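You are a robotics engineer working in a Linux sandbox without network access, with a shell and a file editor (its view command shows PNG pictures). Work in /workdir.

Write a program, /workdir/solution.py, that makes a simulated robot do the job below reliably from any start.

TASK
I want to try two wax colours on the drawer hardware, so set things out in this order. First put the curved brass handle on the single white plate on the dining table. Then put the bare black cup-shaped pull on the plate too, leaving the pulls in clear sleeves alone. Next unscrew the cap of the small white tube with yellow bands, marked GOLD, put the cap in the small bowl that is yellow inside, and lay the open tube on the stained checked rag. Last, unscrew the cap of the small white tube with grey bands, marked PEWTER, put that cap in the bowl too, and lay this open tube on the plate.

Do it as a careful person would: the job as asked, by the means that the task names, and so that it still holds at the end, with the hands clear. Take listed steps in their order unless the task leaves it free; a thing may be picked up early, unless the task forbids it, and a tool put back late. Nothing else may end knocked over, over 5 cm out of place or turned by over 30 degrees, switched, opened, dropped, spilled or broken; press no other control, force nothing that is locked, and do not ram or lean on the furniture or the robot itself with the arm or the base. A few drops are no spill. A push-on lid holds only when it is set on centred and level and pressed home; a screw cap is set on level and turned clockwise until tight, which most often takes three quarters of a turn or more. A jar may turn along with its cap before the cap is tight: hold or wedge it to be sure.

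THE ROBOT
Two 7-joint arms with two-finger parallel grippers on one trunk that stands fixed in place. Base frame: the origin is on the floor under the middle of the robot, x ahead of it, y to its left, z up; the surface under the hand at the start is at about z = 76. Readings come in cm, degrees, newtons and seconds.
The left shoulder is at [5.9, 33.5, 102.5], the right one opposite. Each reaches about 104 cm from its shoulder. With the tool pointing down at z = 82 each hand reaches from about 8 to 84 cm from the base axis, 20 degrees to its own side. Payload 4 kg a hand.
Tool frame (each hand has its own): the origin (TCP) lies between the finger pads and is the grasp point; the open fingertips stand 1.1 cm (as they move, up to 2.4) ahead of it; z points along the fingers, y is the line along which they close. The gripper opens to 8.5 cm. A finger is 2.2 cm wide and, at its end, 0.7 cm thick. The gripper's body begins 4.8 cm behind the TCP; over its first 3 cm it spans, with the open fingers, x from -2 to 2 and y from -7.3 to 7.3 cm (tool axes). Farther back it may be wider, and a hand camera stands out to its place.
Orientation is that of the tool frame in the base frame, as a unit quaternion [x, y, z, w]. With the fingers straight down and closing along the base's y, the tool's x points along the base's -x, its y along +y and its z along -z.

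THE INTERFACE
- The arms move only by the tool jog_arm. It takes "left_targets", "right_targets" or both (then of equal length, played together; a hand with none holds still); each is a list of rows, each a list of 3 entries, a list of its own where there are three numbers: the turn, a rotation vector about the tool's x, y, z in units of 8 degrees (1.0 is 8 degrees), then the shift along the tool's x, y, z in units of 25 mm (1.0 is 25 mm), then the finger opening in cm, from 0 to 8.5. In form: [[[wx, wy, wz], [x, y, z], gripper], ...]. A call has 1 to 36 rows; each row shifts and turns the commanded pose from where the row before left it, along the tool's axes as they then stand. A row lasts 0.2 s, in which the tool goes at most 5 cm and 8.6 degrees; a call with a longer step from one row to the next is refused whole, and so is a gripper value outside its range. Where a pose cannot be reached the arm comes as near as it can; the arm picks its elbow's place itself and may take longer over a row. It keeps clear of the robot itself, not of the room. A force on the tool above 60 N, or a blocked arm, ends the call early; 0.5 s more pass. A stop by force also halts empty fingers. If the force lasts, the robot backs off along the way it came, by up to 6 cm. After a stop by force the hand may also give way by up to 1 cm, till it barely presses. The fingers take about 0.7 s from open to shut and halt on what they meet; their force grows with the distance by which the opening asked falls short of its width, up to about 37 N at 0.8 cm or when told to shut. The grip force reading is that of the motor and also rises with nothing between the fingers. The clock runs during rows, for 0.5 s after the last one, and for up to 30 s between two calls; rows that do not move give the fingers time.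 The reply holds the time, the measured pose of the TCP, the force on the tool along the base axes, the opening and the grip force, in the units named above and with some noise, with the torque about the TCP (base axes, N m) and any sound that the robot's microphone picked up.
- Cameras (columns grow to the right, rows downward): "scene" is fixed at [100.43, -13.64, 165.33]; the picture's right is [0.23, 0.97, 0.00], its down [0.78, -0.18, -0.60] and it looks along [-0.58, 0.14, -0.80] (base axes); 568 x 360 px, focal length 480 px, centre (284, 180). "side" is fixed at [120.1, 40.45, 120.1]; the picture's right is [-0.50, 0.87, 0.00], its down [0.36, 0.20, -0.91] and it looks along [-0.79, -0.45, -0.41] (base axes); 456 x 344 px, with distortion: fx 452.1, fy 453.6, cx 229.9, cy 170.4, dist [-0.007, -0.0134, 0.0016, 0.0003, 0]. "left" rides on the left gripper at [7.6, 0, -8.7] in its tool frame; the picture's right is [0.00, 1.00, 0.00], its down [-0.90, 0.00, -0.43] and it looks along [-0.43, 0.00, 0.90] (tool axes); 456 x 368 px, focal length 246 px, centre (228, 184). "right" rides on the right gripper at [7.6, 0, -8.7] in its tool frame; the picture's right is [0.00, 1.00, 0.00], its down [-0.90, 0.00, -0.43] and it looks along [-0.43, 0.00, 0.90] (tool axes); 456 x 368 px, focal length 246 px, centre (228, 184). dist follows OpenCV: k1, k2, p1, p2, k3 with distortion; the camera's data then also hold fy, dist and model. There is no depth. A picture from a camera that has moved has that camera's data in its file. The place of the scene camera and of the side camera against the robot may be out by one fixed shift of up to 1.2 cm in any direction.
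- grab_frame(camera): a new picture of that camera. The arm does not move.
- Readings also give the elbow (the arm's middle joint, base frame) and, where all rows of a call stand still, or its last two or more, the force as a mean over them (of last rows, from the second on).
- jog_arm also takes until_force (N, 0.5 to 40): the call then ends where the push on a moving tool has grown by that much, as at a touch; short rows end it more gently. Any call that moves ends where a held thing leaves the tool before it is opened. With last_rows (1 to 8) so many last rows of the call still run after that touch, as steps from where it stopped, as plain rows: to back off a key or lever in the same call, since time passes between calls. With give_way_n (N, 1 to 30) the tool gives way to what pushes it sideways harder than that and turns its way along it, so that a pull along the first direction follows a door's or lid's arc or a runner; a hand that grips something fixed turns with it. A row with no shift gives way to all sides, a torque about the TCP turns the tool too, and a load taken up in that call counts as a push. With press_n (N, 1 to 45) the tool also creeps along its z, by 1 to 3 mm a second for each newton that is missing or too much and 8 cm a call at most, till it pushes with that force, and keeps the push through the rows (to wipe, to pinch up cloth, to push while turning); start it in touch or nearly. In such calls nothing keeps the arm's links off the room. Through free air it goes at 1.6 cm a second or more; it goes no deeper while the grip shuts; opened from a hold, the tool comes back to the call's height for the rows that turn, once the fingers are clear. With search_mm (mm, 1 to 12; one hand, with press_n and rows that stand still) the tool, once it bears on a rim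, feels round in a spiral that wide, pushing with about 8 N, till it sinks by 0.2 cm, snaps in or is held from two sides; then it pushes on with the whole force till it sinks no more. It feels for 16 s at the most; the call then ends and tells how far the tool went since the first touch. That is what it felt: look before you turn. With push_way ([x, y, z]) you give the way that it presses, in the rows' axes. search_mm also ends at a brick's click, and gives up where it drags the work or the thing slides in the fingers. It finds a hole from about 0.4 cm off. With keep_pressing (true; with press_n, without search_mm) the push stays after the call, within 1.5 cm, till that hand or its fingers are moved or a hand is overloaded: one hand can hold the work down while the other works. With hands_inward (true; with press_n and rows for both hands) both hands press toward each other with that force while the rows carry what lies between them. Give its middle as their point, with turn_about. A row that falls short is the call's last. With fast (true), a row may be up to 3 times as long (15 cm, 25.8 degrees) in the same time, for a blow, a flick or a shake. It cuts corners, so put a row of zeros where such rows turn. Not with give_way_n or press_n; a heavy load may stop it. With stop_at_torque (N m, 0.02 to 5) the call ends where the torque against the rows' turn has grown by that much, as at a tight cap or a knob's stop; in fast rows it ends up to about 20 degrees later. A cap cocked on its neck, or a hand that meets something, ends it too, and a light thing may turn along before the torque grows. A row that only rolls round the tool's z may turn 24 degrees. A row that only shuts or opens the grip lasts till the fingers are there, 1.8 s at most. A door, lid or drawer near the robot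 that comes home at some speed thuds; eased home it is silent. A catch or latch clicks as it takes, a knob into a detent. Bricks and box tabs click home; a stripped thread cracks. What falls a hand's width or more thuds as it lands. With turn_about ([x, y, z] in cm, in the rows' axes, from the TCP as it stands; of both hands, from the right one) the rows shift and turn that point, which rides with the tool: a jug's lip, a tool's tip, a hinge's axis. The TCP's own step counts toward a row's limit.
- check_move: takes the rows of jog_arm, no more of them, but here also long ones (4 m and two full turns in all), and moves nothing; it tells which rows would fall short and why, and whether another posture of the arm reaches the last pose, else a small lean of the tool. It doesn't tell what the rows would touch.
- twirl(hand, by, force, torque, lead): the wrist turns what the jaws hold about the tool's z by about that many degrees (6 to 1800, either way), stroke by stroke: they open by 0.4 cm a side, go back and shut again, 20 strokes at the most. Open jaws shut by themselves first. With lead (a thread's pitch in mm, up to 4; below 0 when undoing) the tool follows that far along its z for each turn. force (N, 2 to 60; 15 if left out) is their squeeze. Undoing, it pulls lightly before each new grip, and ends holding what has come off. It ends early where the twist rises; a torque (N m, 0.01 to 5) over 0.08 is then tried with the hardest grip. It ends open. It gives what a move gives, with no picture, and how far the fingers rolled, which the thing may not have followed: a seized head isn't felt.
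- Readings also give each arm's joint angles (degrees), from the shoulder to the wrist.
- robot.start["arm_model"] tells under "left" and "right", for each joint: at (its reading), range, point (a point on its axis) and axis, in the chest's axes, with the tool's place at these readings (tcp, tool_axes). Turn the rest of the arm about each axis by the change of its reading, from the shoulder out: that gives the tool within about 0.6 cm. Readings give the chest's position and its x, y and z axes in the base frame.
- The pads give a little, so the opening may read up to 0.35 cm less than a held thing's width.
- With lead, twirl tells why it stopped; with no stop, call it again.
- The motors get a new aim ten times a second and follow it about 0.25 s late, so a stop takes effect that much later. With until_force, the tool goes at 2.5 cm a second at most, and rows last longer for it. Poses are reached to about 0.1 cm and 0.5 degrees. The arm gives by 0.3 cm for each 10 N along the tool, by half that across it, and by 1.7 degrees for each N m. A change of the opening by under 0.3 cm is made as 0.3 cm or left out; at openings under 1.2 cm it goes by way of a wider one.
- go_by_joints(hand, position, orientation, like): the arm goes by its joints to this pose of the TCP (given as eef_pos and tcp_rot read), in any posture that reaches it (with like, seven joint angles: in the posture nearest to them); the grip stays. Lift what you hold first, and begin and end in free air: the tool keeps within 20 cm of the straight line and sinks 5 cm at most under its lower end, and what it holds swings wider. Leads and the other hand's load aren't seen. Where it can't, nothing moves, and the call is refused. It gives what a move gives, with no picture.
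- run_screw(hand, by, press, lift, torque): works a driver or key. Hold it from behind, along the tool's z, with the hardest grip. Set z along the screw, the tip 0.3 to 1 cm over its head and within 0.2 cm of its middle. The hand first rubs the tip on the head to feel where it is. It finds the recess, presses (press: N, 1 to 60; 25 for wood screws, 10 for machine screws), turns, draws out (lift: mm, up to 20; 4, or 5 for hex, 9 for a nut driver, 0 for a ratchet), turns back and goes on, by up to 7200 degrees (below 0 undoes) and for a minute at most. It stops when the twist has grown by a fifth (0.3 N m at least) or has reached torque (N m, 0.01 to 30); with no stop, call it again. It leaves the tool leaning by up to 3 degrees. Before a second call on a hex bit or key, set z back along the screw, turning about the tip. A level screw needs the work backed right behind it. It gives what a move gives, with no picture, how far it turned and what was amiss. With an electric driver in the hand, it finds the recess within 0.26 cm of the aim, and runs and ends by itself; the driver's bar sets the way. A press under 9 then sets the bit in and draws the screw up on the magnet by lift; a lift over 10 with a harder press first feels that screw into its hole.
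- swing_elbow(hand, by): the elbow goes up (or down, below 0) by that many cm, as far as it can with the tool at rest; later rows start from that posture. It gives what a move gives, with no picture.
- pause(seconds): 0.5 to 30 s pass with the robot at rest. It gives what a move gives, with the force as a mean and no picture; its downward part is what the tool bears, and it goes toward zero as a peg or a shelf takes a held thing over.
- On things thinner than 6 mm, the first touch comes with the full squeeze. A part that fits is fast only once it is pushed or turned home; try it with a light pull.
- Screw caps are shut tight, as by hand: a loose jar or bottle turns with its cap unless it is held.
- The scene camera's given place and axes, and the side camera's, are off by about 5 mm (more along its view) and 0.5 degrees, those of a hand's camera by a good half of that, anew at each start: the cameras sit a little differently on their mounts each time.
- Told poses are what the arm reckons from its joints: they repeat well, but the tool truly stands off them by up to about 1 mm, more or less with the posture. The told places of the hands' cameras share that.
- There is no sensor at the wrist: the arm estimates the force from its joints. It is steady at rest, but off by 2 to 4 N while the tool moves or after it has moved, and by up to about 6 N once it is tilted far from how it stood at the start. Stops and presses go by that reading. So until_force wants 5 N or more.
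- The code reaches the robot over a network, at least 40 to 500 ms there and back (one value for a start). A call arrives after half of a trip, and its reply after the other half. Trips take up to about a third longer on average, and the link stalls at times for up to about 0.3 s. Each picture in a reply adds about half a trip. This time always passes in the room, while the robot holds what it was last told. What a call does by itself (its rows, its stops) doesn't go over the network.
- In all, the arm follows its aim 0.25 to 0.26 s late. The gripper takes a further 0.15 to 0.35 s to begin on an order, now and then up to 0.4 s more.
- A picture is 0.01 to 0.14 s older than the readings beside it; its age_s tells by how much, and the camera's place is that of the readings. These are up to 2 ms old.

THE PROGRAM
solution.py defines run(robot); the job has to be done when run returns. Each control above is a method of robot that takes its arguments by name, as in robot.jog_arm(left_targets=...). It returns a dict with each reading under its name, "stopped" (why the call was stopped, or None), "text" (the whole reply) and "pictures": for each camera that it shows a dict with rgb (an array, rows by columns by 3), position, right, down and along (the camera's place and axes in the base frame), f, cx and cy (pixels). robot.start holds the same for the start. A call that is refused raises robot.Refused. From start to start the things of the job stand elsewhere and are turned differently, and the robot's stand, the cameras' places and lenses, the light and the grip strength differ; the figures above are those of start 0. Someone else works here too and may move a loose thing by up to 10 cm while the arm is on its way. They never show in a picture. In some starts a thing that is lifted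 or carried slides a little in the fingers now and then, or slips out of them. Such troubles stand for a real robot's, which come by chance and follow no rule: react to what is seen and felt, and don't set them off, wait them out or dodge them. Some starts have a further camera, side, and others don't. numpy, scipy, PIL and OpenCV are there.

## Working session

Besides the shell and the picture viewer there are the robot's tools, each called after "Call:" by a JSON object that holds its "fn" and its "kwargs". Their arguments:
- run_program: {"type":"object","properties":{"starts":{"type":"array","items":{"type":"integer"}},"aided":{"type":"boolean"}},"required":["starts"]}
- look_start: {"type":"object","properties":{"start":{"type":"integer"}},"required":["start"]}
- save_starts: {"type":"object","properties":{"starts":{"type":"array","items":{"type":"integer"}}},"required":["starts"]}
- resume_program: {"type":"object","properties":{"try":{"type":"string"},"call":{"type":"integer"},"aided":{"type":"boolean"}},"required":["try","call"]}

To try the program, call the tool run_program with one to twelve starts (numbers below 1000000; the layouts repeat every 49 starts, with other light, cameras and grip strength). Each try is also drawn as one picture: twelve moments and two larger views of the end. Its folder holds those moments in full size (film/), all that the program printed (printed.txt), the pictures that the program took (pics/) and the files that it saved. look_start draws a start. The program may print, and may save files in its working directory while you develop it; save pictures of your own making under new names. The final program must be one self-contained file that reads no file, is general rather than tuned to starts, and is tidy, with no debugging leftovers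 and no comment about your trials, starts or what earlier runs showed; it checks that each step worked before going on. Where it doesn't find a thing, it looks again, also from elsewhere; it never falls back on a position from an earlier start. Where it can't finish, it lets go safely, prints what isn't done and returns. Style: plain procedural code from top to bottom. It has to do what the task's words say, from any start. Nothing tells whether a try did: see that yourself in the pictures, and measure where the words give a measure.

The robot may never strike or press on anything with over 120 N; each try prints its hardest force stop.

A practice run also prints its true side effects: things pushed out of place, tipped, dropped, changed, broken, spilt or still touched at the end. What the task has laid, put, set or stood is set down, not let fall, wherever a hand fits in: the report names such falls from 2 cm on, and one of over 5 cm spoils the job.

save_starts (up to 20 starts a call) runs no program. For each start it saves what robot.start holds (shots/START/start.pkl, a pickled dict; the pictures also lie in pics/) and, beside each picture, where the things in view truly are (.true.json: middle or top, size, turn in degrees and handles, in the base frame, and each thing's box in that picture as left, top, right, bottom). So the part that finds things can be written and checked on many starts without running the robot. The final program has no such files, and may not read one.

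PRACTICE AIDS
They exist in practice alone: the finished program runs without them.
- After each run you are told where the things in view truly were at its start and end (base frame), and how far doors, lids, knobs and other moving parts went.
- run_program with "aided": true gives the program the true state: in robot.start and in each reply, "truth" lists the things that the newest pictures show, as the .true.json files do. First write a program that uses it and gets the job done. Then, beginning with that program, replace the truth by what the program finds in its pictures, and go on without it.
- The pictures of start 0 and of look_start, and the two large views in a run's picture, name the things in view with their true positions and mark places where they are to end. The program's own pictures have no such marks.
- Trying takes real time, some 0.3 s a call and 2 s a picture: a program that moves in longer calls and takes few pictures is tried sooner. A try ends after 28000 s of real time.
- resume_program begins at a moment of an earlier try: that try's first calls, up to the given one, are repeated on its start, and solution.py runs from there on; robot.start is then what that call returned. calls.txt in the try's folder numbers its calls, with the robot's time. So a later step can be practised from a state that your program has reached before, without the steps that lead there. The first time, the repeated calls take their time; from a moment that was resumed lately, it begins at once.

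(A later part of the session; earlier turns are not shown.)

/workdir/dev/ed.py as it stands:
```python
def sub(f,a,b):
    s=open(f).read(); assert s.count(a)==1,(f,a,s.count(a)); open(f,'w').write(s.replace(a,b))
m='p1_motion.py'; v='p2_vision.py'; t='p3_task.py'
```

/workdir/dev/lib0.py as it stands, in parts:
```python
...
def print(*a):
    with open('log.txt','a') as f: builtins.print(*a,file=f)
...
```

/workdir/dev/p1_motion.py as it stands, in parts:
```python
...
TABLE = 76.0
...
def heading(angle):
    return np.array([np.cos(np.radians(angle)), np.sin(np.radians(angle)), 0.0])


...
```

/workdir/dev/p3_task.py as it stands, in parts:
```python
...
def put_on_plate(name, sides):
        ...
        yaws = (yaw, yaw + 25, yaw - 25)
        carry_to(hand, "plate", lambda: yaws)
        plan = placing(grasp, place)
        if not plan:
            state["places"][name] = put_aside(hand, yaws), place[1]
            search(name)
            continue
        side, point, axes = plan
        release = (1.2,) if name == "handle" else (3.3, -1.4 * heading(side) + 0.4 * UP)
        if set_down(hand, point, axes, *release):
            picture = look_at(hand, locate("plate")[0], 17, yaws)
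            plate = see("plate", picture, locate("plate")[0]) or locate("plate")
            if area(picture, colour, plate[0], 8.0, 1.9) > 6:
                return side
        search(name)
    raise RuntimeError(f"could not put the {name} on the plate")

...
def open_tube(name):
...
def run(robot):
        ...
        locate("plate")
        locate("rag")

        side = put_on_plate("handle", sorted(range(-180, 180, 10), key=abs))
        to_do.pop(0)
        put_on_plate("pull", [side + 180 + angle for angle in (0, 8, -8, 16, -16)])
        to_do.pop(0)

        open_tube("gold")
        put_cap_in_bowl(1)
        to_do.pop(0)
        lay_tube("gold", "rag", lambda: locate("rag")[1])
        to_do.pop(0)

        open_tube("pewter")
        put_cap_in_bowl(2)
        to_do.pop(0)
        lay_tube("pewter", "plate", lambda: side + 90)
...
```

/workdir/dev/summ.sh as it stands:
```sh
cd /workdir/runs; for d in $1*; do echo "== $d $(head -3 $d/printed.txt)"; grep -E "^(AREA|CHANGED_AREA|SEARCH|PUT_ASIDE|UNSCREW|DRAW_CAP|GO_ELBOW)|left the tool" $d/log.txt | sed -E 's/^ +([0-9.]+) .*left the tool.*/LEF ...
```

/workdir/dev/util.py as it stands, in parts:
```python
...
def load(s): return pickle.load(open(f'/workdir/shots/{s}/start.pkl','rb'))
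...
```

```bash
cd /workdir/dev; bash summ.sh 034; python show2.py 034 laytube-pewter; cat show2.py
```

```text
== 034_start196 
S handle;brass 12.0;dark 21.5;S bowl;D;U;pale 2.1;9.2;D;U;pale 4.1;15.0;
== 034_start197 
S handle;brass 11.3;LEFT@56.4;dark 26.2;S bowl;D;U;pale 2.0;11.7;PUT_ASIDE right [ 53.4 -11.2  76. ];D;U;pale 4.1;13.3;
== 034_start201 
S plate;S rag;S handle;brass 11.0;dark 33.2;S bowl;D;U;pale 1.8;12.4;D;U;pale 3.7;11.4;
== 034_start202 
S plate;brass 12.4;dark 25.0;S bowl;D;U;pale 1.7;12.0;D;U;pale 3.6;12.6;
== 034_start206 
brass 11.0;dark 32.2;S bowl;D;U;pale 2.1;11.0;D;U;pale 4.2;12.1;
== 034_start210 
S handle;brass 10.0;LEFT@51.6;dark 20.4;S bowl;LEFT@86.4;D;U;pale 2.0;12.9;PUT_ASIDE right [ 50.8 -10.4  76. ];D;U;pale 3.9;13.7;
== 034_start215 
S plate;brass 12.7;dark 34.7;S bowl;D;U;pale 2.2;11.4;D;U;pale 4.2;13.2;
== 034_start220 
S handle;brass 11.1;dark 28.3;S bowl;D;U;pale 2.0;11.4;D;U;pale 4.0;12.8;
== 034_start221 
S plate;S rag;brass 11.4;dark 22.7;S bowl;D;U;pale 1.9;9.2;D;U;pale 3.9;11.8;
== 034_start222 
S plate;S handle;brass 12.7;LEFT@73.8;dark 29.7;S bowl;D;U;pale 1.9;12.0;PUT_ASIDE right [49. -8. 76.];D;U;pale 3.7;14.6;
== 034_start223 
GO_ELBOW_UP right None;S plate;S handle;brass 11.6;dark 28.3;D;U;pale 1.9;11.4;PUT_ASIDE right [50. -8. 76.];D;U;pale 3.8;11.5;
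== 034_start231 
S plate;brass 11.3;dark 34.0;S bowl;D;U;pale 1.8;11.8;PUT_ASIDE right [49.4 -7.6 76. ];D;U;pale 3.8;13.8;
import sys
from util import *
fs=[f for pat in sys.argv[2:] for f in sorted(glob.glob(f'/workdir/runs/{sys.argv[1]}*/*{pat}*.pkl'))][:40]
ims=[pickle.load(open(f,'rb'))['pic']['rgb'] for f in fs]
if len(fs)>12: ims=[cv2.resize(i,(304,245),interpolation=cv2.INTER_AREA) for i in ims]
montage(ims,min(len(fs),6 if len(fs)>12 else 4),'/workdir/view/a.png',[f.split('/')[-2][9:]+' '+os.path.basename(f)[:-4] for f in fs])
```

View /workdir/view/a.png

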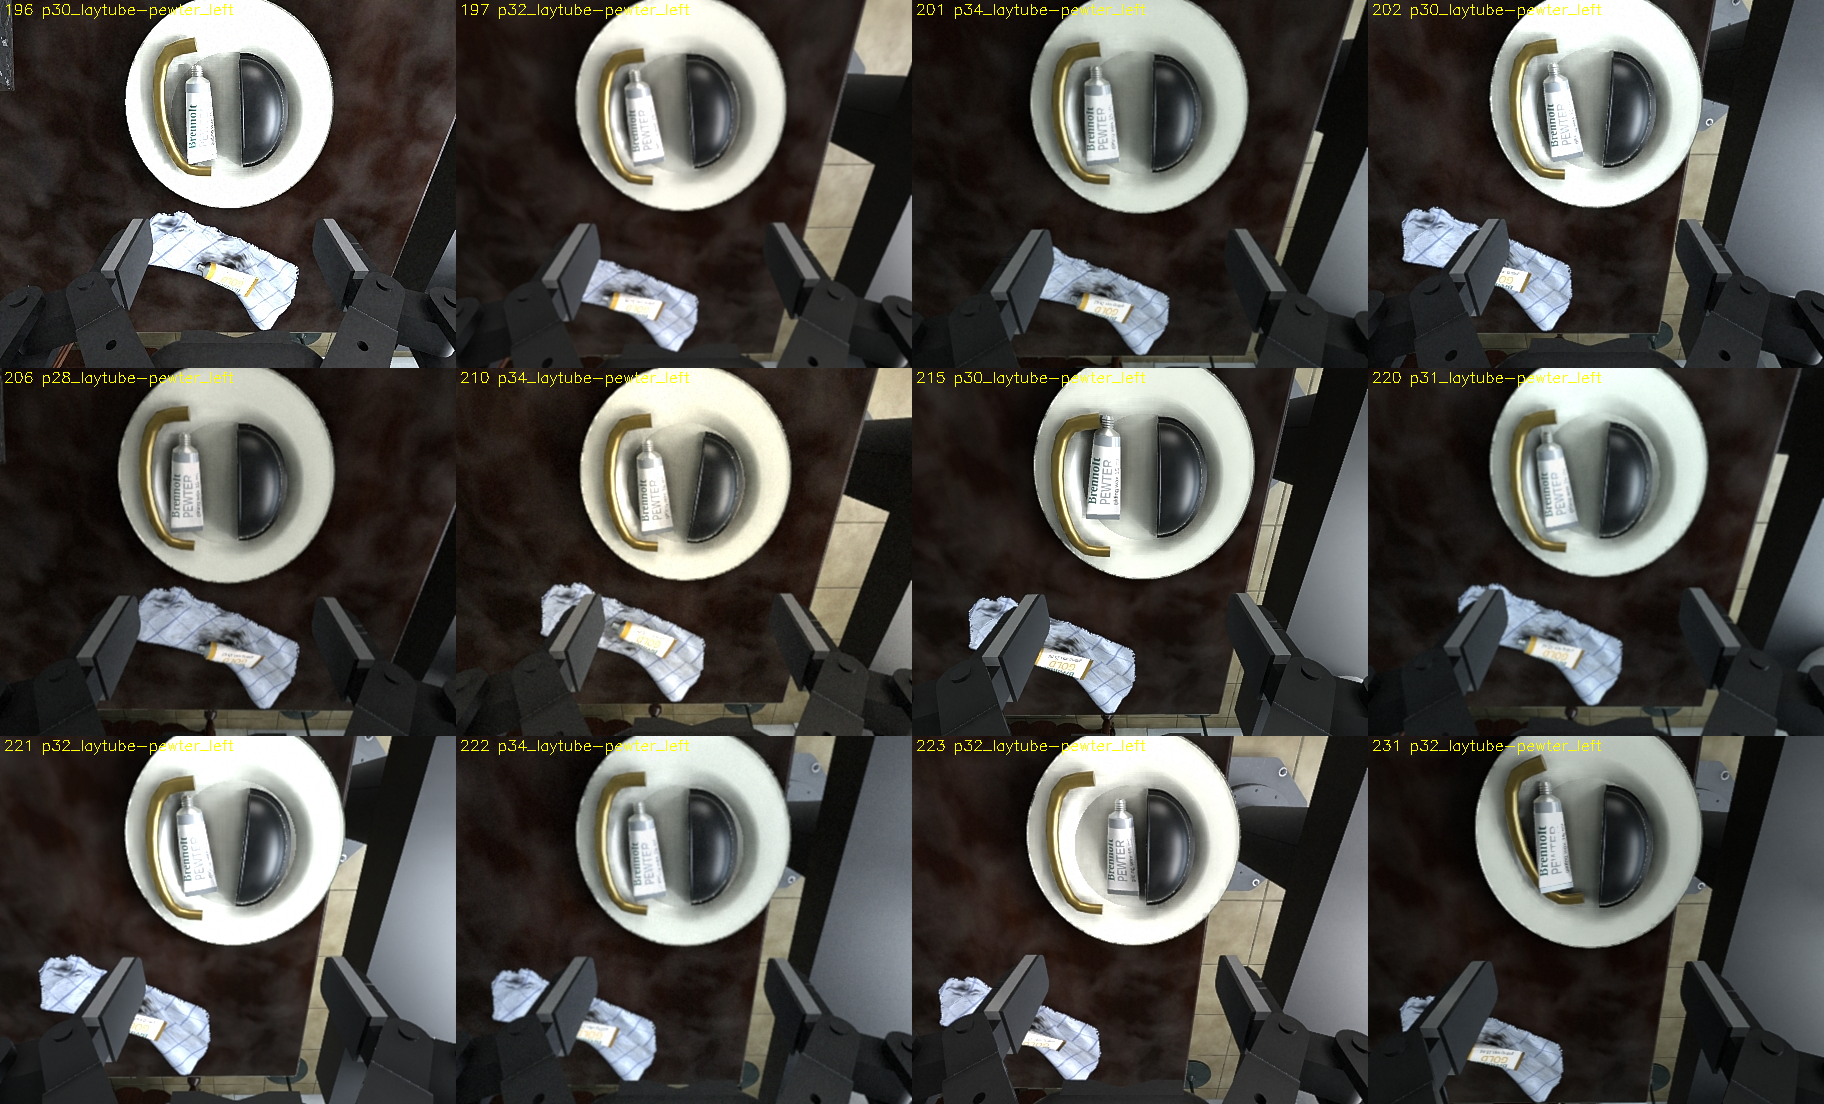

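```bash
cd /workdir/runs; for s in 231 222 196 206 223 202 221 215; do echo == $s; awk '/carryto-plate/{c++} c==1' 034_start$s/log.txt | grep -v SIGHT | sed -n '2p;4,7p' | cut -c1-150; grep -A2 putonplate-handle 034_start$s/log.txt | grep SEE; done
```

```text
== 231
SEE plate (array([30.3, -7.4]), 0) true ([30.6, -7.1, 77.0], -1.0, 0)
   32.9 l 3 [36.45 -7.47 83.12] -90 [ 0. -0.] g 0.0 0.97 21.5 F [0.4, 0.9, 0.9] q [ -20.   51. -126.] e 134 
   35.9 l 11 [36.5  -7.48 80.11] -90 [0. 0.] g 0.0 0.97 21.7 F [-0.4, 1.4, 1.2] q [ -21.   48. -125.] e 132 
   37.4 l 3 [36.52 -7.5  80.15] -90 [0. 0.] g 2.17 2.16 0.6 F [-0.3, 0.4, 1.5] q [ -21.   48. -125.] e 132 
   38.9 l 4 [36.52 -7.43 83.19] -90 [0. 0.] g 2.17 2.16 0.0 F [0.0, 1.1, -1.8] q [ -20.   52. -126.] e 134 
SEE plate (array([30.6, -7.3]), 0) true ([30.8, -7.2, 77.0], 0.0, 0)
== 222
SEE plate (array([31.2, -3.8]), 0) true ([31.1, -3.7, 77.0], 166.0, 0)
   38.7 r 3 [34.74 -8.71 83.05] -172 [0. 0.] g 0.0 0.95 21.8 F [-0.1, -0.9, -0.5] q [  7.  35. -38.] e 140 
   41.6 r 10 [34.79 -8.85 80.2 ] -172 [0. 0.] g 0.0 0.95 21.7 F [-1.4, -2.4, 2.0] q [  8.  30. -39.] e 138 
   43.5 r 3 [34.71 -8.79 80.15] -172 [-0.  0.] g 2.15 2.18 0.1 F [-1.0, -1.1, 2.4] q [  7.  30. -39.] e 138 
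   45.3 r 4 [34.73 -8.86 83.12] -172 [-0.  0.] g 2.15 2.18 0.1 F [-0.9, -1.2, -1.3] q [  6.  36. -38.] e 140 
SEE plate (array([31.5, -4.2]), 0) true ([31.4, -4.0, 77.0], 163.0, 0)
== 196
SEE plate (array([43.4 ,  8.61]), 0) true ([43.5, 8.6, 77.0], 6.0, 0)
   28.7 l 3 [49.56  8.51 83.09] -90 [ 0. -0.] g 0.0 0.96 29.6 F [0.7, -1.0, -0.8] q [ -20.   50. -103.] e 134 
   31.3 l 10 [49.58  8.71 80.22] -90 [-0. -0.] g 0.0 0.96 29.7 F [0.3, -2.6, -1.4] q [ -21.   46. -101.] e 133 
   33.2 l 3 [49.6   8.57 80.27] -90 [-0. -0.] g 2.16 2.16 0.3 F [1.1, -1.2, -0.4] q [ -21.   46. -101.] e 133 
   34.6 l 4 [49.63  8.65 83.26] -90 [ 0. -0.] g 2.16 2.16 0.1 F [0.3, -0.5, -2.2] q [ -20.   50. -102.] e 134 
SEE plate (array([43.4 ,  8.61]), 0) true ([43.5, 8.6, 77.0], 6.0, 0)
== 206
SEE plate (array([43.37,  8.25]), 0) true ([43.3, 8.5, 77.0], -84.0, 0)
   27.2 l 3 [49.42  8.33 83.09] -90 [-0.  0.] g 0.0 0.97 20.8 F [-1.1, -0.5, 1.5] q [-25.  52. -99.] e 134 
   30.0 l 10 [49.55  8.25 80.16] -90 [-0. -0.] g 0.0 0.97 21.1 F [-1.6, 2.1, 0.7] q [-27.  48. -97.] e 132 
   31.5 l 3 [49.6   8.22 80.22] -90 [ 0. -0.] g 2.17 2.15 0.1 F [-1.9, 2.5, 2.3] q [-27.  48. -97.] e 132 
   33.0 l 4 [49.57  8.21 83.17] -90 [ 0. -0.] g 2.17 2.15 0.1 F [-1.0, 1.0, 1.5] q [-25.  52. -98.] e 134 
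SEE plate (array([43.67,  8.15]), 0) true ([43.5, 8.4, 77.0], -83.0, 0)
== 223
SEE plate (array([35.4, -5.4]), 0) true ([35.4, -5.3, 77.0], -166.0, 0)
   40.2 l 3 [41.61 -5.38 83.33] -90 [0. 0.] g 0.0 0.96 21.8 F [-1.4, 0.1, 0.1] q [ -23.   54. -119.] e 133 
   43.0 l 11 [41.65 -5.39 80.22] -90 [-0.  0.] g 0.0 0.96 21.6 F [0.1, 0.3, 0.0] q [ -25.   51. -117.] e 131 
   45.0 l 3 [41.64 -5.39 80.25] -90 [-0.  0.] g 2.16 2.16 0.0 F [-0.8, -0.1, 0.2] q [ -25.   51. -117.] e 131 
   46.5 l 4 [41.62 -5.35 83.14] -90 [-0.  0.] g 2.16 2.16 0.1 F [-0.2, -0.5, -1.0] q [ -23.   54. -118.] e 133 
SEE plate (array([35.5, -5.3]), 0) true ([35.4, -5.3, 77.0], -166.0, 0)
== 202
SEE plate (array([32.1,  3.9]), 0) true ([31.9, 4.0, 77.0], 91.0, 0)
   27.9 l 3 [38.32  3.92 83.27] 90 [ 0. -0.] g 0.0 0.96 31.9 F [-2.5, 0.0, -0.5] q [34. 48. 17.] e 135 
   30.9 l 11 [38.22  3.91 80.18] 90 [-0. -0.] g 0.0 0.96 31.8 F [-0.8, -1.1, 0.6] q [36. 43. 15.] e 134 
   32.7 l 3 [38.21  3.91 80.27] 90 [-0. -0.] g 2.16 2.12 0.0 F [-1.9, -1.4, 3.3] q [36. 43. 15.] e 134 
   34.3 l 4 [38.22  4.   83.23] 90 [ 0. -0.] g 2.16 2.12 0.1 F [-1.1, -1.1, -0.7] q [34. 47. 18.] e 135 
SEE plate (array([32.2,  4.1]), 0) true ([31.9, 4.0, 77.0], 91.0, 0)
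== 221
SEE plate (array([32.1,  3.3]), 0) true ([31.9, 2.9, 77.0], 103.0, 0)
   38.0 l 3 [38.17  3.33 83.21] -90 [-0. -0.] g 0.0 0.97 21.2 F [2.3, 0.2, -0.8] q [ -28.   46. -107.] e 136 
   40.8 l 11 [38.16  3.34 80.26] -90 [-0.  0.] g 0.0 0.97 21.0 F [0.8, 0.7, 0.6] q [ -30.   42. -104.] e 135 
   42.4 l 3 [38.16  3.34 80.27] -90 [-0.  0.] g 2.17 2.17 0.0 F [0.8, 0.7, 1.3] q [ -30.   42. -104.] e 135 
   43.8 l 4 [38.15  3.35 83.25] -90 [-0.  0.] g 2.17 2.17 0.0 F [0.1, 0.8, 0.7] q [ -28.   46. -106.] e 136 
SEE plate (array([32. ,  3.2]), 0) true ([31.9, 2.9, 77.0], 103.0, 0)
== 215
SEE plate (array([34.4,  2. ]), 0) true ([33.9, 2.0, 77.0], 27.0, 0)
   27.3 l 3 [40.45  2.05 83.19] 90 [0. 0.] g 0.0 0.97 28.5 F [0.3, -0.7, 1.6] q [19. 46. 31.] e 136 
   30.1 l 11 [40.46  2.04 80.23] 90 [0. 0.] g 0.0 0.97 28.8 F [0.0, 0.0, 2.1] q [21. 42. 30.] e 134 
   31.7 l 3 [40.44  2.03 80.28] 90 [0. 0.] g 2.17 2.16 0.0 F [-1.1, -0.7, 3.4] q [21. 42. 30.] e 134 
   33.1 l 4 [40.48  2.03 83.29] 90 [0. 0.] g 2.17 2.16 0.1 F [0.3, -2.0, 0.2] q [19. 46. 32.] e 136 
SEE plate (array([34.4,  2. ]), 0) true ([33.9, 1.9, 77.0], 27.0, 0)
```

```bash
cd /workdir; grep -h "plate + [0-9.]* \* heading(side), TABLE + [0-9.]*), side" runs/*/solution.py | uniq -c; python - <<'EOF'
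import json,glob
for f in glob.glob('/workdir/shots/0/*/*scene*.true.json')+glob.glob('/workdir/shots/0/*scene*.true.json'):
    d=json.load(open(f))
    print(type(d), d.keys() if isinstance(d,dict) else len(d))
    for t in (d if isinstance(d,list) else sum([v for v in d.values() if isinstance(v,list)],[])):
        if any(k in str(t) for k in('goal','plate','handle')): print(str(t)[:300])
EOF
```

```text
     52         return carried_to(grasp, place, (level(plate + 6.1 * heading(side), TABLE + 1.0), side))
     27         return carried_to(grasp, place, (level(plate + 6.15 * heading(side), TABLE + 1.65), side))
<class 'dict'> dict_keys(['time_s', 'things'])
{'name': 'curved brass handle', 'centre': [64.0, 10.8, 76.5], 'size': [11.1, 4.3, 1.4], 'yaw': -166.0, 'tilt': 0, 'foot_top_z': [75.8, 77.2], 'box': [342, 252, 382, 300]}
{'name': 'tea plate', 'centre': [43.5, 8.6, 77.0], 'size': [17.0, 17.0, 2.0], 'yaw': 6.0, 'tilt': 0, 'foot_top_z': [76.0, 78.0], 'box': [281, 165, 357, 228]}
```

```bash
cd /workdir/dev; python - <<'EOF'
from ed import *
sub(t,'6.15 * heading(side), TABLE + 1.65','6.35 * heading(side), TABLE + 1.85')
sub(t,'release = (1.2,) if','release = (0.9,) if')
EOF
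python - <<'EOF'
s=''.join(open('/workdir/dev/'+f).read() for f in('p1_motion.py','p2_vision.py','p3_task.py','dev_log.py'))
s=s.replace('''        open_tube("gold")
''','''        return
''')
open('/workdir/solution.py','w').write(s)
EOF
```

```text
(no output)
```

Call:
{"fn": "run_program", "kwargs": {"starts": [231,181,222,196,206,215], "aided": true}}

```text
start 231: the program ran to its end; ended at 85 s after 44 calls; force stops 0; side effects: none; picture: runs/035_start231/film.png
truly, at the start (base frame, cm): curved brass handle middle [59.3, 7.2, 76.5], turned 98.0 degrees; tea plate middle [30.6, -7.1, 77.0], turned -1.0 degrees; cup pull middle [56.5, 24.2, 77.1], turned -70.0 degrees; gold wax tube middle [46.6, -18.6, 76.7], turned 110.0 degrees; small bowl middle [29.4, -38.6, 78.3], turned 100.0 degrees; checked rag middle [42.9, 18.0, 76.3], its own corners [[37.8, 26.7, 76.8], [35.5, 16.0, 76.3], [52.7, 10.3, 76.1], [53.7, 14.9, 76.6]], 100% lying open; pewter wax tube middle [45.3, -29.0, 76.7], turned 120.0 degrees; tube cap middle [50.1, -17.3, 77.2], turned 110.0 degrees; tube cap middle [48.6, -27.1, 77.2], turned 120.0 degrees; pull sleeve middle [62.7, -11.8, 77.0], its own corners [[55.8, -16.7, 76.9], [64.4, -20.2, 76.4], [69.0, -6.4, 77.0], [61.2, -3.5, 77.0]], 93% lying open; wrapped cup pull middle [63.0, -10.7, 77.2], turned -110.0 degrees; pull sleeve middle [62.0, -29.3, 77.0], its own corners [[65.4, -21.6, 76.8], [56.2, -22.8, 76.4], [59.2, -37.1, 77.0], [67.3, -35.7, 77.0]], 92% lying open; machine screw middle [75.8, 4.2, 76.4], turned -142.0 degrees; screw bag middle [75.8, 4.2, 76.4], its own corners [[79.0, 3.6, 76.2], [77.1, 7.1, 76.2], [72.8, 4.5, 76.5], [74.4, 1.5, 76.5]], 98% lying open; wrapped cup pull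 middle [62.2, -30.4, 77.2], turned 100.0 degrees
truly, at the end (base frame, cm): curved brass handle middle [35.1, -7.2, 78.0], turned -91.0 degrees; tea plate middle [30.6, -7.1, 77.0], turned -1.0 degrees; cup pull middle [27.7, -6.8, 77.6], turned 87.0 degrees; gold wax tube middle [46.6, -18.6, 76.7], turned 110.0 degrees; small bowl middle [29.4, -38.6, 78.3], turned 100.0 degrees; checked rag middle [42.9, 18.0, 76.3], its own corners [[37.8, 26.7, 76.8], [35.5, 16.0, 76.3], [52.7, 10.3, 76.1], [53.7, 14.9, 76.6]], 100% lying open; pewter wax tube middle [45.3, -29.0, 76.7], turned 120.0 degrees; tube cap middle [50.1, -17.3, 77.2], turned 110.0 degrees; empty sleeve middle [56.0, -47.8, 76.1], its own corners [[52.7, -56.1, 76.2], [61.9, -54.5, 76.3], [59.2, -39.8, 76.1], [50.2, -41.4, 76.3]], 100% lying open; tube cap middle [48.6, -27.1, 77.2], turned 120.0 degrees; wrapped cup pull middle [62.2, -30.4, 77.2], turned 100.0 degrees; pull sleeve middle [62.0, -29.3, 77.0], its own corners [[65.4, -21.6, 76.8], [56.2, -22.8, 76.4], [59.2, -37.1, 77.0], [67.3, -35.7, 77.0]], 92% lying open; wrapped cup pull middle [63.0, -10.7, 77.2], turned -110.0 degrees; pull sleeve middle [62.7, -11.8, 77.0], its own corners [[55.8, -16.7, 76.9], [64.4, -20.2, 76.4], [69.0, -6.4, 77.0], [61.2, -3.5, 77.0]], 93% lying open; pull sleeve middle [73.3, -45.0, 77.0], its own corners [[65.3, -42.2, 76.8], [67.3, -51.3, 76.4], [81.3, -47.1, 77.0], [79.2, -39.1, 77.1]], 92% lying open; wrapped cup pull middle [74.4, -44.6, 77.2], turned -165.0 degrees

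start 181: the program ran to its end; ended at 98 s after 59 calls; force stops 0; side effects: none; picture: runs/035_start181/film.png
truly, at the start (base frame, cm): curved brass handle middle [73.5, -10.5, 76.5], turned 97.0 degrees; tea plate middle [31.8, 2.2, 77.0], turned -15.0 degrees; cup pull middle [59.0, 13.1, 77.1], turned 57.0 degrees; gold wax tube middle [46.6, -13.6, 76.7], turned 110.0 degrees; small bowl middle [37.5, -42.2, 78.3], turned -150.0 degrees; checked rag middle [42.9, 23.0, 76.3], its own corners [[37.8, 31.7, 76.8], [35.5, 21.0, 76.3], [52.8, 15.3, 76.1], [53.7, 19.9, 76.6]], 100% lying open; pewter wax tube middle [45.3, -24.0, 76.7], turned 120.0 degrees; tube cap middle [48.5, -22.1, 77.2], turned 120.0 degrees; tube cap middle [50.1, -12.3, 77.2], turned 110.0 degrees; pull sleeve middle [61.9, -24.3, 77.0], its own corners [[65.4, -16.6, 76.8], [56.2, -17.8, 76.4], [59.2, -32.1, 77.0], [67.3, -30.7, 77.0]], 92% lying open; wrapped cup pull middle [62.2, -25.4, 77.2], turned 100.0 degrees; pull sleeve middle [62.7, -6.8, 77.0], its own corners [[55.8, -11.7, 76.9], [64.4, -15.3, 76.4], [69.0, -1.4, 77.0], [61.2, 1.4, 77.0]], 93% lying open; empty sleeve middle [56.0, -42.8, 76.1], its own corners [[52.7, -51.2, 76.2], [61.9, -49.5, 76.3], [59.2, -34.8, 76.1], [50.2, -36.4, 76.3]], 100% lying open; wrapped cup pull middle [63.0, -5.7, 77.2], turned -110.0 degrees; machine screw middle [75.2, 9.5, 76.4], turned 37.0 degrees; machine screw middle [75.8, 9.2, 76.4], turned -142.0 degrees
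truly, at the end (base frame, cm): curved brass handle middle [36.9, 2.4, 78.1], turned -90.0 degrees; tea plate middle [31.8, 2.2, 77.0], turned -15.0 degrees; cup pull middle [27.0, 2.2, 77.5], turned -86.0 degrees; gold wax tube middle [46.6, -13.6, 76.7], turned 110.0 degrees; small bowl middle [37.5, -42.2, 78.3], turned -150.0 degrees; checked rag middle [42.9, 23.0, 76.3], its own corners [[37.8, 31.7, 76.8], [35.5, 21.0, 76.3], [52.8, 15.3, 76.1], [53.7, 19.9, 76.6]], 100% lying open; pewter wax tube middle [45.3, -24.0, 76.7], turned 120.0 degrees; tube cap middle [48.5, -22.1, 77.2], turned 120.0 degrees; empty sleeve middle [56.0, -42.8, 76.1], its own corners [[52.7, -51.2, 76.2], [61.9, -49.5, 76.3], [59.2, -34.8, 76.1], [50.2, -36.4, 76.3]], 100% lying open; tube cap middle [50.1, -12.3, 77.2], turned 110.0 degrees; wrapped cup pull middle [62.2, -25.4, 77.2], turned 100.0 degrees; pull sleeve middle [61.9, -24.3, 77.0], its own corners [[65.4, -16.6, 76.8], [56.2, -17.8, 76.4], [59.2, -32.1, 77.0], [67.3, -30.7, 77.0]], 92% lying open; wrapped cup pull middle [63.0, -5.7, 77.2], turned -110.0 degrees; pull sleeve middle [62.7, -6.8, 77.0], its own corners [[55.8, -11.7, 76.9], [64.4, -15.3, 76.4], [69.0, -1.4, 77.0], [61.2, 1.4, 77.0]], 93% lying open; pull sleeve middle [73.2, -40.0, 77.0], its own corners [[65.3, -37.2, 76.8], [67.3, -46.4, 76.4], [81.3, -42.1, 77.0], [79.2, -34.2, 77.1]], 92% lying open; wrapped cup pull middle [74.3, -39.7, 77.2], turned -165.0 degrees

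start 222: the program ran to its end; ended at 94 s after 44 calls; force stops 0; side effects: none; picture: runs/035_start222/film.png
truly, at the start (base frame, cm): curved brass handle middle [74.1, -7.7, 76.5], turned -83.0 degrees; tea plate middle [31.1, -3.7, 77.0], turned 166.0 degrees; cup pull middle [56.8, 18.9, 77.1], turned 107.0 degrees; gold wax tube middle [46.6, -18.6, 76.7], turned 110.0 degrees; small bowl middle [29.9, -41.0, 78.3], turned 137.0 degrees; checked rag middle [42.9, 18.0, 76.3], its own corners [[37.8, 26.7, 76.8], [35.5, 16.0, 76.3], [52.7, 10.3, 76.1], [53.7, 14.9, 76.6]], 100% lying open; pewter wax tube middle [45.3, -29.0, 76.7], turned 120.0 degrees; tube cap middle [50.1, -17.3, 77.2], turned 110.0 degrees; tube cap middle [48.5, -27.1, 77.2], turned 120.0 degrees; pull sleeve middle [61.9, -29.3, 77.0], its own corners [[65.4, -21.6, 76.8], [56.2, -22.8, 76.4], [59.2, -37.1, 77.0], [67.3, -35.7, 77.0]], 92% lying open; pull sleeve middle [62.6, -11.8, 77.0], its own corners [[55.8, -16.7, 76.9], [64.4, -20.3, 76.4], [69.0, -6.4, 77.0], [61.2, -3.6, 77.0]], 93% lying open; wrapped cup pull middle [63.0, -10.7, 77.2], turned -110.0 degrees; wrapped cup pull middle [62.2, -30.4, 77.2], turned 100.0 degrees; empty sleeve middle [56.0, -47.8, 76.1], its own corners [[52.7, -56.2, 76.2], [61.9, -54.5, 76.3], [59.2, -39.8, 76.1], [50.2, -41.4, 76.3]], 100% lying open; machine screw middle [75.2, 4.5, 76.4], turned 37.0 degrees; machine screw middle [75.8, 4.2, 76.4], turned -142.0 degrees
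truly, at the end (base frame, cm): curved brass handle middle [36.1, -4.0, 78.1], turned -91.0 degrees; tea plate middle [31.1, -3.7, 77.0], turned 166.0 degrees; cup pull middle [27.9, -3.7, 77.6], turned 90.0 degrees; gold wax tube middle [46.6, -18.6, 76.7], turned 110.0 degrees; small bowl middle [29.9, -41.0, 78.3], turned 137.0 degrees; checked rag middle [42.9, 18.0, 76.3], its own corners [[37.8, 26.7, 76.8], [35.5, 16.0, 76.3], [52.7, 10.3, 76.1], [53.7, 14.9, 76.6]], 100% lying open; pewter wax tube middle [45.3, -29.0, 76.7], turned 120.0 degrees; tube cap middle [48.5, -27.1, 77.2], turned 120.0 degrees; tube cap middle [50.1, -17.3, 77.2], turned 110.0 degrees; empty sleeve middle [56.0, -47.8, 76.1], its own corners [[52.7, -56.2, 76.2], [61.9, -54.5, 76.3], [59.2, -39.8, 76.1], [50.2, -41.4, 76.3]], 100% lying open; pull sleeve middle [61.9, -29.3, 77.0], its own corners [[65.4, -21.6, 76.8], [56.2, -22.8, 76.4], [59.2, -37.1, 77.0], [67.3, -35.7, 77.0]], 92% lying open; wrapped cup pull middle [62.2, -30.4, 77.2], turned 100.0 degrees; wrapped cup pull middle [63.0, -10.7, 77.2], turned -110.0 degrees; pull sleeve middle [62.6, -11.8, 77.0], its own corners [[55.8, -16.7, 76.9], [64.4, -20.3, 76.4], [69.0, -6.4, 77.0], [61.2, -3.6, 77.0]], 93% lying open; pull sleeve middle [73.2, -45.0, 77.0], its own corners [[65.3, -42.2, 76.8], [67.3, -51.4, 76.4], [81.3, -47.1, 77.0], [79.2, -39.2, 77.1]], 92% lying open; wrapped cup pull middle [74.3, -44.7, 77.2], turned -165.0 degrees

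start 196: the program ran to its end; ended at 73 s after 43 calls; force stops 0; side effects: none; picture: runs/035_start196/film.png
truly, at the start (base frame, cm): curved brass handle middle [64.0, 10.8, 76.5], turned -166.0 degrees; tea plate middle [43.5, 8.6, 77.0], turned 6.0 degrees; cup pull middle [66.3, 30.0, 77.1], turned 103.0 degrees; gold wax tube middle [46.6, -8.6, 76.7], turned 110.0 degrees; small bowl middle [40.1, -39.2, 78.3], turned -133.0 degrees; checked rag middle [42.9, 28.0, 76.3], its own corners [[37.8, 36.7, 76.8], [35.5, 26.0, 76.3], [52.8, 20.3, 76.1], [53.7, 24.9, 76.6]], 100% lying open; pewter wax tube middle [45.3, -19.0, 76.7], turned 120.0 degrees; tube cap middle [50.1, -7.3, 77.2], turned 110.0 degrees; tube cap middle [48.5, -17.1, 77.2], turned 120.0 degrees; pull sleeve middle [61.9, -19.3, 77.0], its own corners [[65.4, -11.6, 76.8], [56.2, -12.8, 76.4], [59.2, -27.1, 77.0], [67.3, -25.7, 77.0]], 92% lying open; wrapped cup pull middle [62.2, -20.4, 77.2], turned 100.0 degrees; pull sleeve middle [62.7, -1.8, 77.0], its own corners [[55.8, -6.7, 76.9], [64.4, -10.3, 76.4], [69.0, 3.6, 77.0], [61.2, 6.4, 77.0]], 93% lying open; wrapped cup pull middle [63.0, -0.7, 77.2], turned -110.0 degrees; empty sleeve middle [56.0, -37.8, 76.1], its own corners [[52.7, -46.2, 76.2], [61.9, -44.5, 76.3], [59.2, -29.8, 76.1], [50.2, -31.4, 76.3]], 100% lying open; pull sleeve middle [73.2, -35.0, 77.0], its own corners [[65.3, -32.2, 76.8], [67.3, -41.4, 76.4], [81.3, -37.1, 77.0], [79.2, -29.2, 77.1]], 92% lying open; wrapped cup pull middle [74.3, -34.7, 77.2], turned -165.0 degrees
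truly, at the end (base frame, cm): curved brass handle middle [48.3, 8.4, 78.1], turned -90.0 degrees; tea plate middle [43.5, 8.6, 77.0], turned 6.0 degrees; cup pull middle [40.6, 8.4, 77.6], turned 94.0 degrees; gold wax tube middle [46.6, -8.6, 76.7], turned 110.0 degrees; small bowl middle [40.1, -39.2, 78.3], turned -133.0 degrees; checked rag middle [42.9, 28.0, 76.3], its own corners [[37.8, 36.7, 76.8], [35.5, 26.0, 76.3], [52.8, 20.3, 76.1], [53.7, 24.9, 76.6]], 100% lying open; pewter wax tube middle [45.3, -19.0, 76.7], turned 120.0 degrees; tube cap middle [50.1, -7.3, 77.2], turned 110.0 degrees; wrapped cup pull middle [63.0, -0.7, 77.2], turned -110.0 degrees; pull sleeve middle [62.7, -1.8, 77.0], its own corners [[55.8, -6.7, 76.9], [64.4, -10.3, 76.4], [69.0, 3.6, 77.0], [61.2, 6.4, 77.0]], 93% lying open; tube cap middle [48.5, -17.1, 77.2], turned 120.0 degrees; empty sleeve middle [56.0, -37.8, 76.1], its own corners [[52.7, -46.2, 76.2], [61.9, -44.5, 76.3], [59.2, -29.8, 76.1], [50.2, -31.4, 76.3]], 100% lying open; pull sleeve middle [61.9, -19.3, 77.0], its own corners [[65.4, -11.6, 76.8], [56.2, -12.8, 76.4], [59.2, -27.1, 77.0], [67.3, -25.7, 77.0]], 92% lying open; wrapped cup pull middle [62.2, -20.4, 77.2], turned 100.0 degrees; screw bag middle [75.8, 14.1, 76.4], its own corners [[79.0, 13.6, 76.2], [77.1, 17.1, 76.2], [72.8, 14.5, 76.5], [74.4, 11.4, 76.5]], 98% lying open; pull sleeve middle [73.2, -35.0, 77.0], its own corners [[65.3, -32.2, 76.8], [67.3, -41.4, 76.4], [81.3, -37.1, 77.0], [79.2, -29.2, 77.1]], 92% lying open

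start 206: the program ran to its end; ended at 67 s after 36 calls; force stops 0; side effects: none; picture: runs/035_start206/film.png
truly, at the start (base frame, cm): curved brass handle middle [63.5, 31.7, 76.5], turned 31.0 degrees; tea plate middle [43.3, 8.5, 77.0], turned -84.0 degrees; cup pull middle [72.3, 21.1, 77.1], turned -171.0 degrees; gold wax tube middle [46.6, -8.6, 76.7], turned 110.0 degrees; small bowl middle [30.3, -20.4, 78.3], turned 22.0 degrees; checked rag middle [42.9, 28.0, 76.3], its own corners [[37.8, 36.7, 76.8], [35.5, 26.0, 76.3], [52.8, 20.3, 76.1], [53.7, 24.9, 76.6]], 100% lying open; pewter wax tube middle [45.3, -19.0, 76.7], turned 120.0 degrees; tube cap middle [50.1, -7.3, 77.2], turned 110.0 degrees; tube cap middle [48.5, -17.1, 77.2], turned 120.0 degrees; pull sleeve middle [61.9, -19.3, 77.0], its own corners [[65.4, -11.6, 76.8], [56.2, -12.8, 76.4], [59.2, -27.1, 77.0], [67.3, -25.7, 77.0]], 92% lying open; pull sleeve middle [62.7, -1.8, 77.0], its own corners [[55.8, -6.7, 76.9], [64.4, -10.3, 76.4], [69.0, 3.6, 77.0], [61.2, 6.4, 77.0]], 93% lying open; wrapped cup pull middle [62.2, -20.4, 77.2], turned 100.0 degrees; wrapped cup pull middle [63.0, -0.7, 77.2], turned -110.0 degrees; empty sleeve middle [56.0, -37.8, 76.1], its own corners [[52.7, -46.2, 76.2], [61.9, -44.5, 76.3], [59.2, -29.8, 76.1], [50.2, -31.4, 76.3]], 100% lying open; pull sleeve middle [73.2, -35.0, 77.0], its own corners [[65.3, -32.2, 76.8], [67.3, -41.4, 76.4], [81.3, -37.1, 77.0], [79.2, -29.2, 77.1]], 92% lying open; wrapped cup pull middle [74.3, -34.7, 77.2], turned -165.0 degrees
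truly, at the end (base frame, cm): curved brass handle middle [48.3, 8.0, 78.1], turned -90.0 degrees; tea plate middle [43.3, 8.5, 77.0], turned -84.0 degrees; cup pull middle [40.4, 8.3, 77.6], turned 92.0 degrees; gold wax tube middle [46.6, -8.6, 76.7], turned 110.0 degrees; small bowl middle [30.3, -20.4, 78.3], turned 22.0 degrees; checked rag middle [42.9, 28.0, 76.3], its own corners [[37.8, 36.7, 76.8], [35.5, 26.0, 76.3], [52.8, 20.3, 76.1], [53.7, 24.9, 76.6]], 100% lying open; pewter wax tube middle [45.3, -19.0, 76.7], turned 120.0 degrees; tube cap middle [50.1, -7.3, 77.2], turned 110.0 degrees; wrapped cup pull middle [63.0, -0.7, 77.2], turned -110.0 degrees; pull sleeve middle [62.7, -1.8, 77.0], its own corners [[55.8, -6.7, 76.9], [64.4, -10.3, 76.4], [69.0, 3.6, 77.0], [61.2, 6.4, 77.0]], 93% lying open; empty sleeve middle [56.0, -37.8, 76.1], its own corners [[52.7, -46.2, 76.2], [61.9, -44.5, 76.3], [59.2, -29.8, 76.1], [50.2, -31.4, 76.3]], 100% lying open; tube cap middle [48.5, -17.1, 77.2], turned 120.0 degrees; wrapped cup pull middle [62.2, -20.4, 77.2], turned 100.0 degrees; pull sleeve middle [61.9, -19.3, 77.0], its own corners [[65.4, -11.6, 76.8], [56.2, -12.8, 76.4], [59.2, -27.1, 77.0], [67.3, -25.7, 77.0]], 92% lying open; machine screw middle [75.2, 14.5, 76.4], turned 37.0 degrees; machine screw middle [75.8, 14.2, 76.4], turned -142.0 degrees

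start 215: the program ran to its end; ended at 68 s after 40 calls; force stops 0; side effects: none; picture: runs/035_start215/film.png
truly, at the start (base frame, cm): curved brass handle middle [60.6, 15.5, 76.5], turned -22.0 degrees; tea plate middle [33.9, 2.0, 77.0], turned 27.0 degrees; cup pull middle [56.7, 26.8, 77.1], turned -95.0 degrees; gold wax tube middle [46.6, -13.6, 76.7], turned 110.0 degrees; small bowl middle [32.3, -19.1, 78.3], turned 74.0 degrees; checked rag middle [42.9, 23.0, 76.3], its own corners [[37.8, 31.7, 76.8], [35.5, 21.0, 76.3], [52.8, 15.3, 76.1], [53.7, 19.9, 76.6]], 100% lying open; pewter wax tube middle [45.3, -24.0, 76.7], turned 120.0 degrees; tube cap middle [50.1, -12.3, 77.2], turned 110.0 degrees; tube cap middle [48.5, -22.1, 77.2], turned 120.0 degrees; pull sleeve middle [62.7, -6.8, 77.0], its own corners [[55.8, -11.7, 76.9], [64.4, -15.3, 76.4], [69.0, -1.4, 77.0], [61.2, 1.4, 77.0]], 93% lying open; wrapped cup pull middle [63.0, -5.7, 77.2], turned -110.0 degrees; pull sleeve middle [61.9, -24.3, 77.0], its own corners [[65.4, -16.6, 76.8], [56.2, -17.8, 76.4], [59.2, -32.1, 77.0], [67.3, -30.7, 77.0]], 92% lying open; wrapped cup pull middle [62.2, -25.4, 77.2], turned 100.0 degrees; machine screw middle [75.2, 9.5, 76.4], turned 37.0 degrees; machine screw middle [75.8, 9.2, 76.4], turned -142.0 degrees; screw bag middle [75.8, 9.1, 76.4], its own corners [[79.0, 8.6, 76.2], [77.1, 12.1, 76.2], [72.8, 9.5, 76.5], [74.4, 6.4, 76.5]], 98% lying open
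truly, at the end (base frame, cm): curved brass handle middle [39.2, 2.4, 78.2], turned -89.0 degrees; tea plate middle [33.9, 2.0, 77.0], turned 27.0 degrees; cup pull middle [30.8, 1.9, 77.6], turned 90.0 degrees; gold wax tube middle [46.6, -13.6, 76.7], turned 110.0 degrees; small bowl middle [32.3, -19.1, 78.3], turned 74.0 degrees; checked rag middle [42.9, 23.0, 76.3], its own corners [[37.8, 31.7, 76.8], [35.5, 21.0, 76.3], [52.8, 15.3, 76.1], [53.7, 19.9, 76.6]], 100% lying open; pewter wax tube middle [45.3, -24.0, 76.7], turned 120.0 degrees; tube cap middle [50.1, -12.3, 77.2], turned 110.0 degrees; tube cap middle [48.5, -22.1, 77.2], turned 120.0 degrees; empty sleeve middle [56.0, -42.8, 76.1], its own corners [[52.7, -51.2, 76.2], [61.9, -49.5, 76.3], [59.2, -34.8, 76.1], [50.2, -36.4, 76.3]], 100% lying open; wrapped cup pull middle [62.2, -25.4, 77.2], turned 100.0 degrees; pull sleeve middle [61.9, -24.3, 77.0], its own corners [[65.4, -16.6, 76.8], [56.2, -17.8, 76.4], [59.2, -32.1, 77.0], [67.3, -30.7, 77.0]], 92% lying open; wrapped cup pull middle [63.0, -5.7, 77.2], turned -110.0 degrees; pull sleeve middle [62.7, -6.8, 77.0], its own corners [[55.8, -11.7, 76.9], [64.4, -15.3, 76.4], [69.0, -1.4, 77.0], [61.2, 1.4, 77.0]], 93% lying open; pull sleeve middle [73.2, -40.0, 77.0], its own corners [[65.3, -37.2, 76.8], [67.3, -46.4, 76.4], [81.3, -42.1, 77.0], [79.2, -34.2, 77.1]], 92% lying open; wrapped cup pull middle [74.3, -39.7, 77.2], turned -165.0 degrees
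```

```bash
cd /workdir/runs/035_start181; awk '/pickup-pull/{c=1} c' log.txt | grep -v SIGHT | cut -c1-170; cd /workdir/dev; python show2.py 035_start181 pull carryto
```

```text
PIC 14 pickup-pull left
SEE pull (array([59.05, 12.97]), 148) true ([59.0, 13.1, 77.1], 57.0, 0)
   49.9 l 1 [59.08 12.93 85.61] 58 [-0. -0.] g 5.6 5.64 0.1 F [0.8, 0.1, -0.1] q [21. 62. 86.] e 131 
   51.2 l 4 [59.04 12.99 81.9 ] 58 [0. 0.] g 5.6 5.64 0.1 F [0.0, 0.1, -0.2] q [22. 57. 85.] e 130 
   53.2 l 7 [59.07 13.   78.5 ] 58 [0. 0.] g 5.6 5.64 0.0 F [1.5, 0.8, 1.4] q [24. 53. 84.] e 128 
   55.2 l 3 [59.08 13.   78.58] 58 [0. 0.] g 0.0 1.11 27.6 F [1.7, 1.5, 0.8] q [24. 53. 84.] e 128 
   56.7 l 5 [59.02 12.94 84.94] 58 [-0. -0.] g 0.0 0.39 23.9 F [1.8, 0.1, -1.5] q [21. 61. 86.] e 131 
   58.1 l 8 [44.7   9.04 87.23] 62 [ 0. -0.] g 0.0 0.0 20.7 F [0.8, 2.0, -0.7] q [19. 51. 69.] e 138 STOP stopped in row 5 (left hand): the held thing left the tool; the 
   59.5 l 4 [33.49  5.87 88.98] 65 [0. 0.] g 0.0 0.0 20.8 F [2.0, 1.5, -1.3] q [16. 48. 54.] e 141 
PIC 15 carryto-plate left
SEE plate (array([32.1,  2. ]), 0) true ([31.8, 2.2, 77.0], -15.0, 0)
   61.9 l 8 [28.63  1.95 84.6 ] 90 [-35.   0.] g 0.0 0.0 21.2 F [3.7, 2.2, -1.2] q [-4. 70. 47.] e 131 
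   63.9 l 7 [28.67  2.   81.46] 90 [-35.  -0.] g 0.0 0.0 21.1 F [2.1, 1.8, -3.1] q [-3. 66. 48.] e 129 
   64.8 l 2 [28.64  1.99 84.47] 90 [-35.  -0.] g 0.0 0.0 21.2 F [2.3, -0.8, -0.6] q [-4. 70. 47.] e 131 
SET_DOWN left False
PIC 16 search-pull scene
   69.5 l 16 [ 56.32  18.05 102.07] -180 [-0.  0.] g 8.5 8.52 0.0 F [1.2, 0.3, 1.2] q [ -1.  80. -15.] e 139 
PIC 17 search-pull left
SEE pull (array([47.2, 12.2]), 88) true ([47.6, 11.4, 76.8], 7.0, 159)
SEARCH pull (array([47.2, 12.2, 76. ]), np.int64(88))
   73.2 l 6 [47.25 12.11 85.5 ] 178 [0. 0.] g 8.5 8.52 0.0 F [0.4, 0.7, 0.3] q [ -0.  47. -24.] e 138 
PIC 18 pickup-pull left
SEE pull (array([47.5, 11.2]), 276) true ([47.6, 11.4, 76.8], 7.0, 159)
   75.9 l 2 [47.54 11.22 86.12] -174 [ 0. -0.] g 5.6 5.64 0.1 F [-0.3, -0.1, 0.0] q [ -2.  49. -31.] e 138 
   77.3 l 4 [47.43 11.22 82.6 ] -174 [-0. -0.] g 5.6 5.64 0.2 F [1.4, -0.3, -0.4] q [ -3.  44. -31.] e 136 
   79.5 l 8 [47.53 11.17 79.03] -174 [0. 0.] g 5.6 5.64 0.1 F [1.2, -0.1, -0.8] q [ -3.  39. -31.] e 134 
   81.6 l 3 [47.58 11.18 79.33] -174 [0. 0.] g 0.0 1.17 27.7 F [1.2, 0.3, 5.2] q [ -2.  39. -32.] e 135 
   83.2 l 5 [47.45 11.28 85.35] -174 [0. 0.] g 0.0 0.87 27.7 F [2.0, 0.1, -0.9] q [ -2.  48. -32.] e 137 
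   85.5 l 9 [30.44  5.61 89.02] 115 [ 0. -0.] g 0.0 0.87 28.2 F [0.6, -0.5, -0.2] q [ 9. 46.  8.] e 142 
PIC 19 carryto-plate left
SEE plate (array([31.8,  2.6]), 0) true ([31.8, 2.2, 77.0], -15.0, 0)
   87.7 l 7 [28.5   2.46 84.44] 90 [-30.  -0.] g 0.0 0.87 28.0 F [2.8, 1.4, -2.9] q [-1. 65. 44.] e 132 
   89.3 l 5 [28.54  2.55 82.29] 90 [-30.   0.] g 0.0 0.87 27.3 F [0.9, 0.1, -0.2] q [ 0. 62. 44.] e 131 
   90.4 l 10 [28.55  2.56 82.28] 90 [-30.   0.] g 0.0 0.87 27.6 F [1.5, 0.4, -0.7] q [ 0. 62. 44.] e 131 STOP stopped in row 3 (left hand): the force on the tool changed 
   91.1 l 1 [28.54  2.53 82.38] 90 [-30.   0.] g 0.0 0.87 27.8 F [1.4, 0.4, -1.5] q [ 0. 62. 44.] e 131 
   93.3 l 8 [30.02  2.54 82.83] 90 [-30.   0.] g 4.17 4.23 0.1 F [3.3, 1.6, -0.6] q [ 1. 65. 45.] e 131 
   94.5 l 3 [29.99  2.53 82.82] 90 [-30.   0.] g 4.17 4.23 0.2 F [3.2, 1.5, -0.7] q [ 1. 65. 45.] e 131 
   95.6 l 3 [31.5   2.45 85.41] 90 [-30.   0.] g 4.17 4.23 0.1 F [2.0, 1.0, -2.5] q [ 0. 70. 45.] e 132 
SET_DOWN left True
   97.5 l 4 [31.77  5.87 93.03] 90 [-0.  0.] g 8.5 8.52 0.0 F [1.3, 1.5, 0.5] q [10. 54. 33.] e 142 
PIC 20 putonplate-pull left
SEE plate (array([32.1,  2.2]), 0) true ([31.8, 2.2, 77.0], -15.0, 0)
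AREA dark 35.4
```

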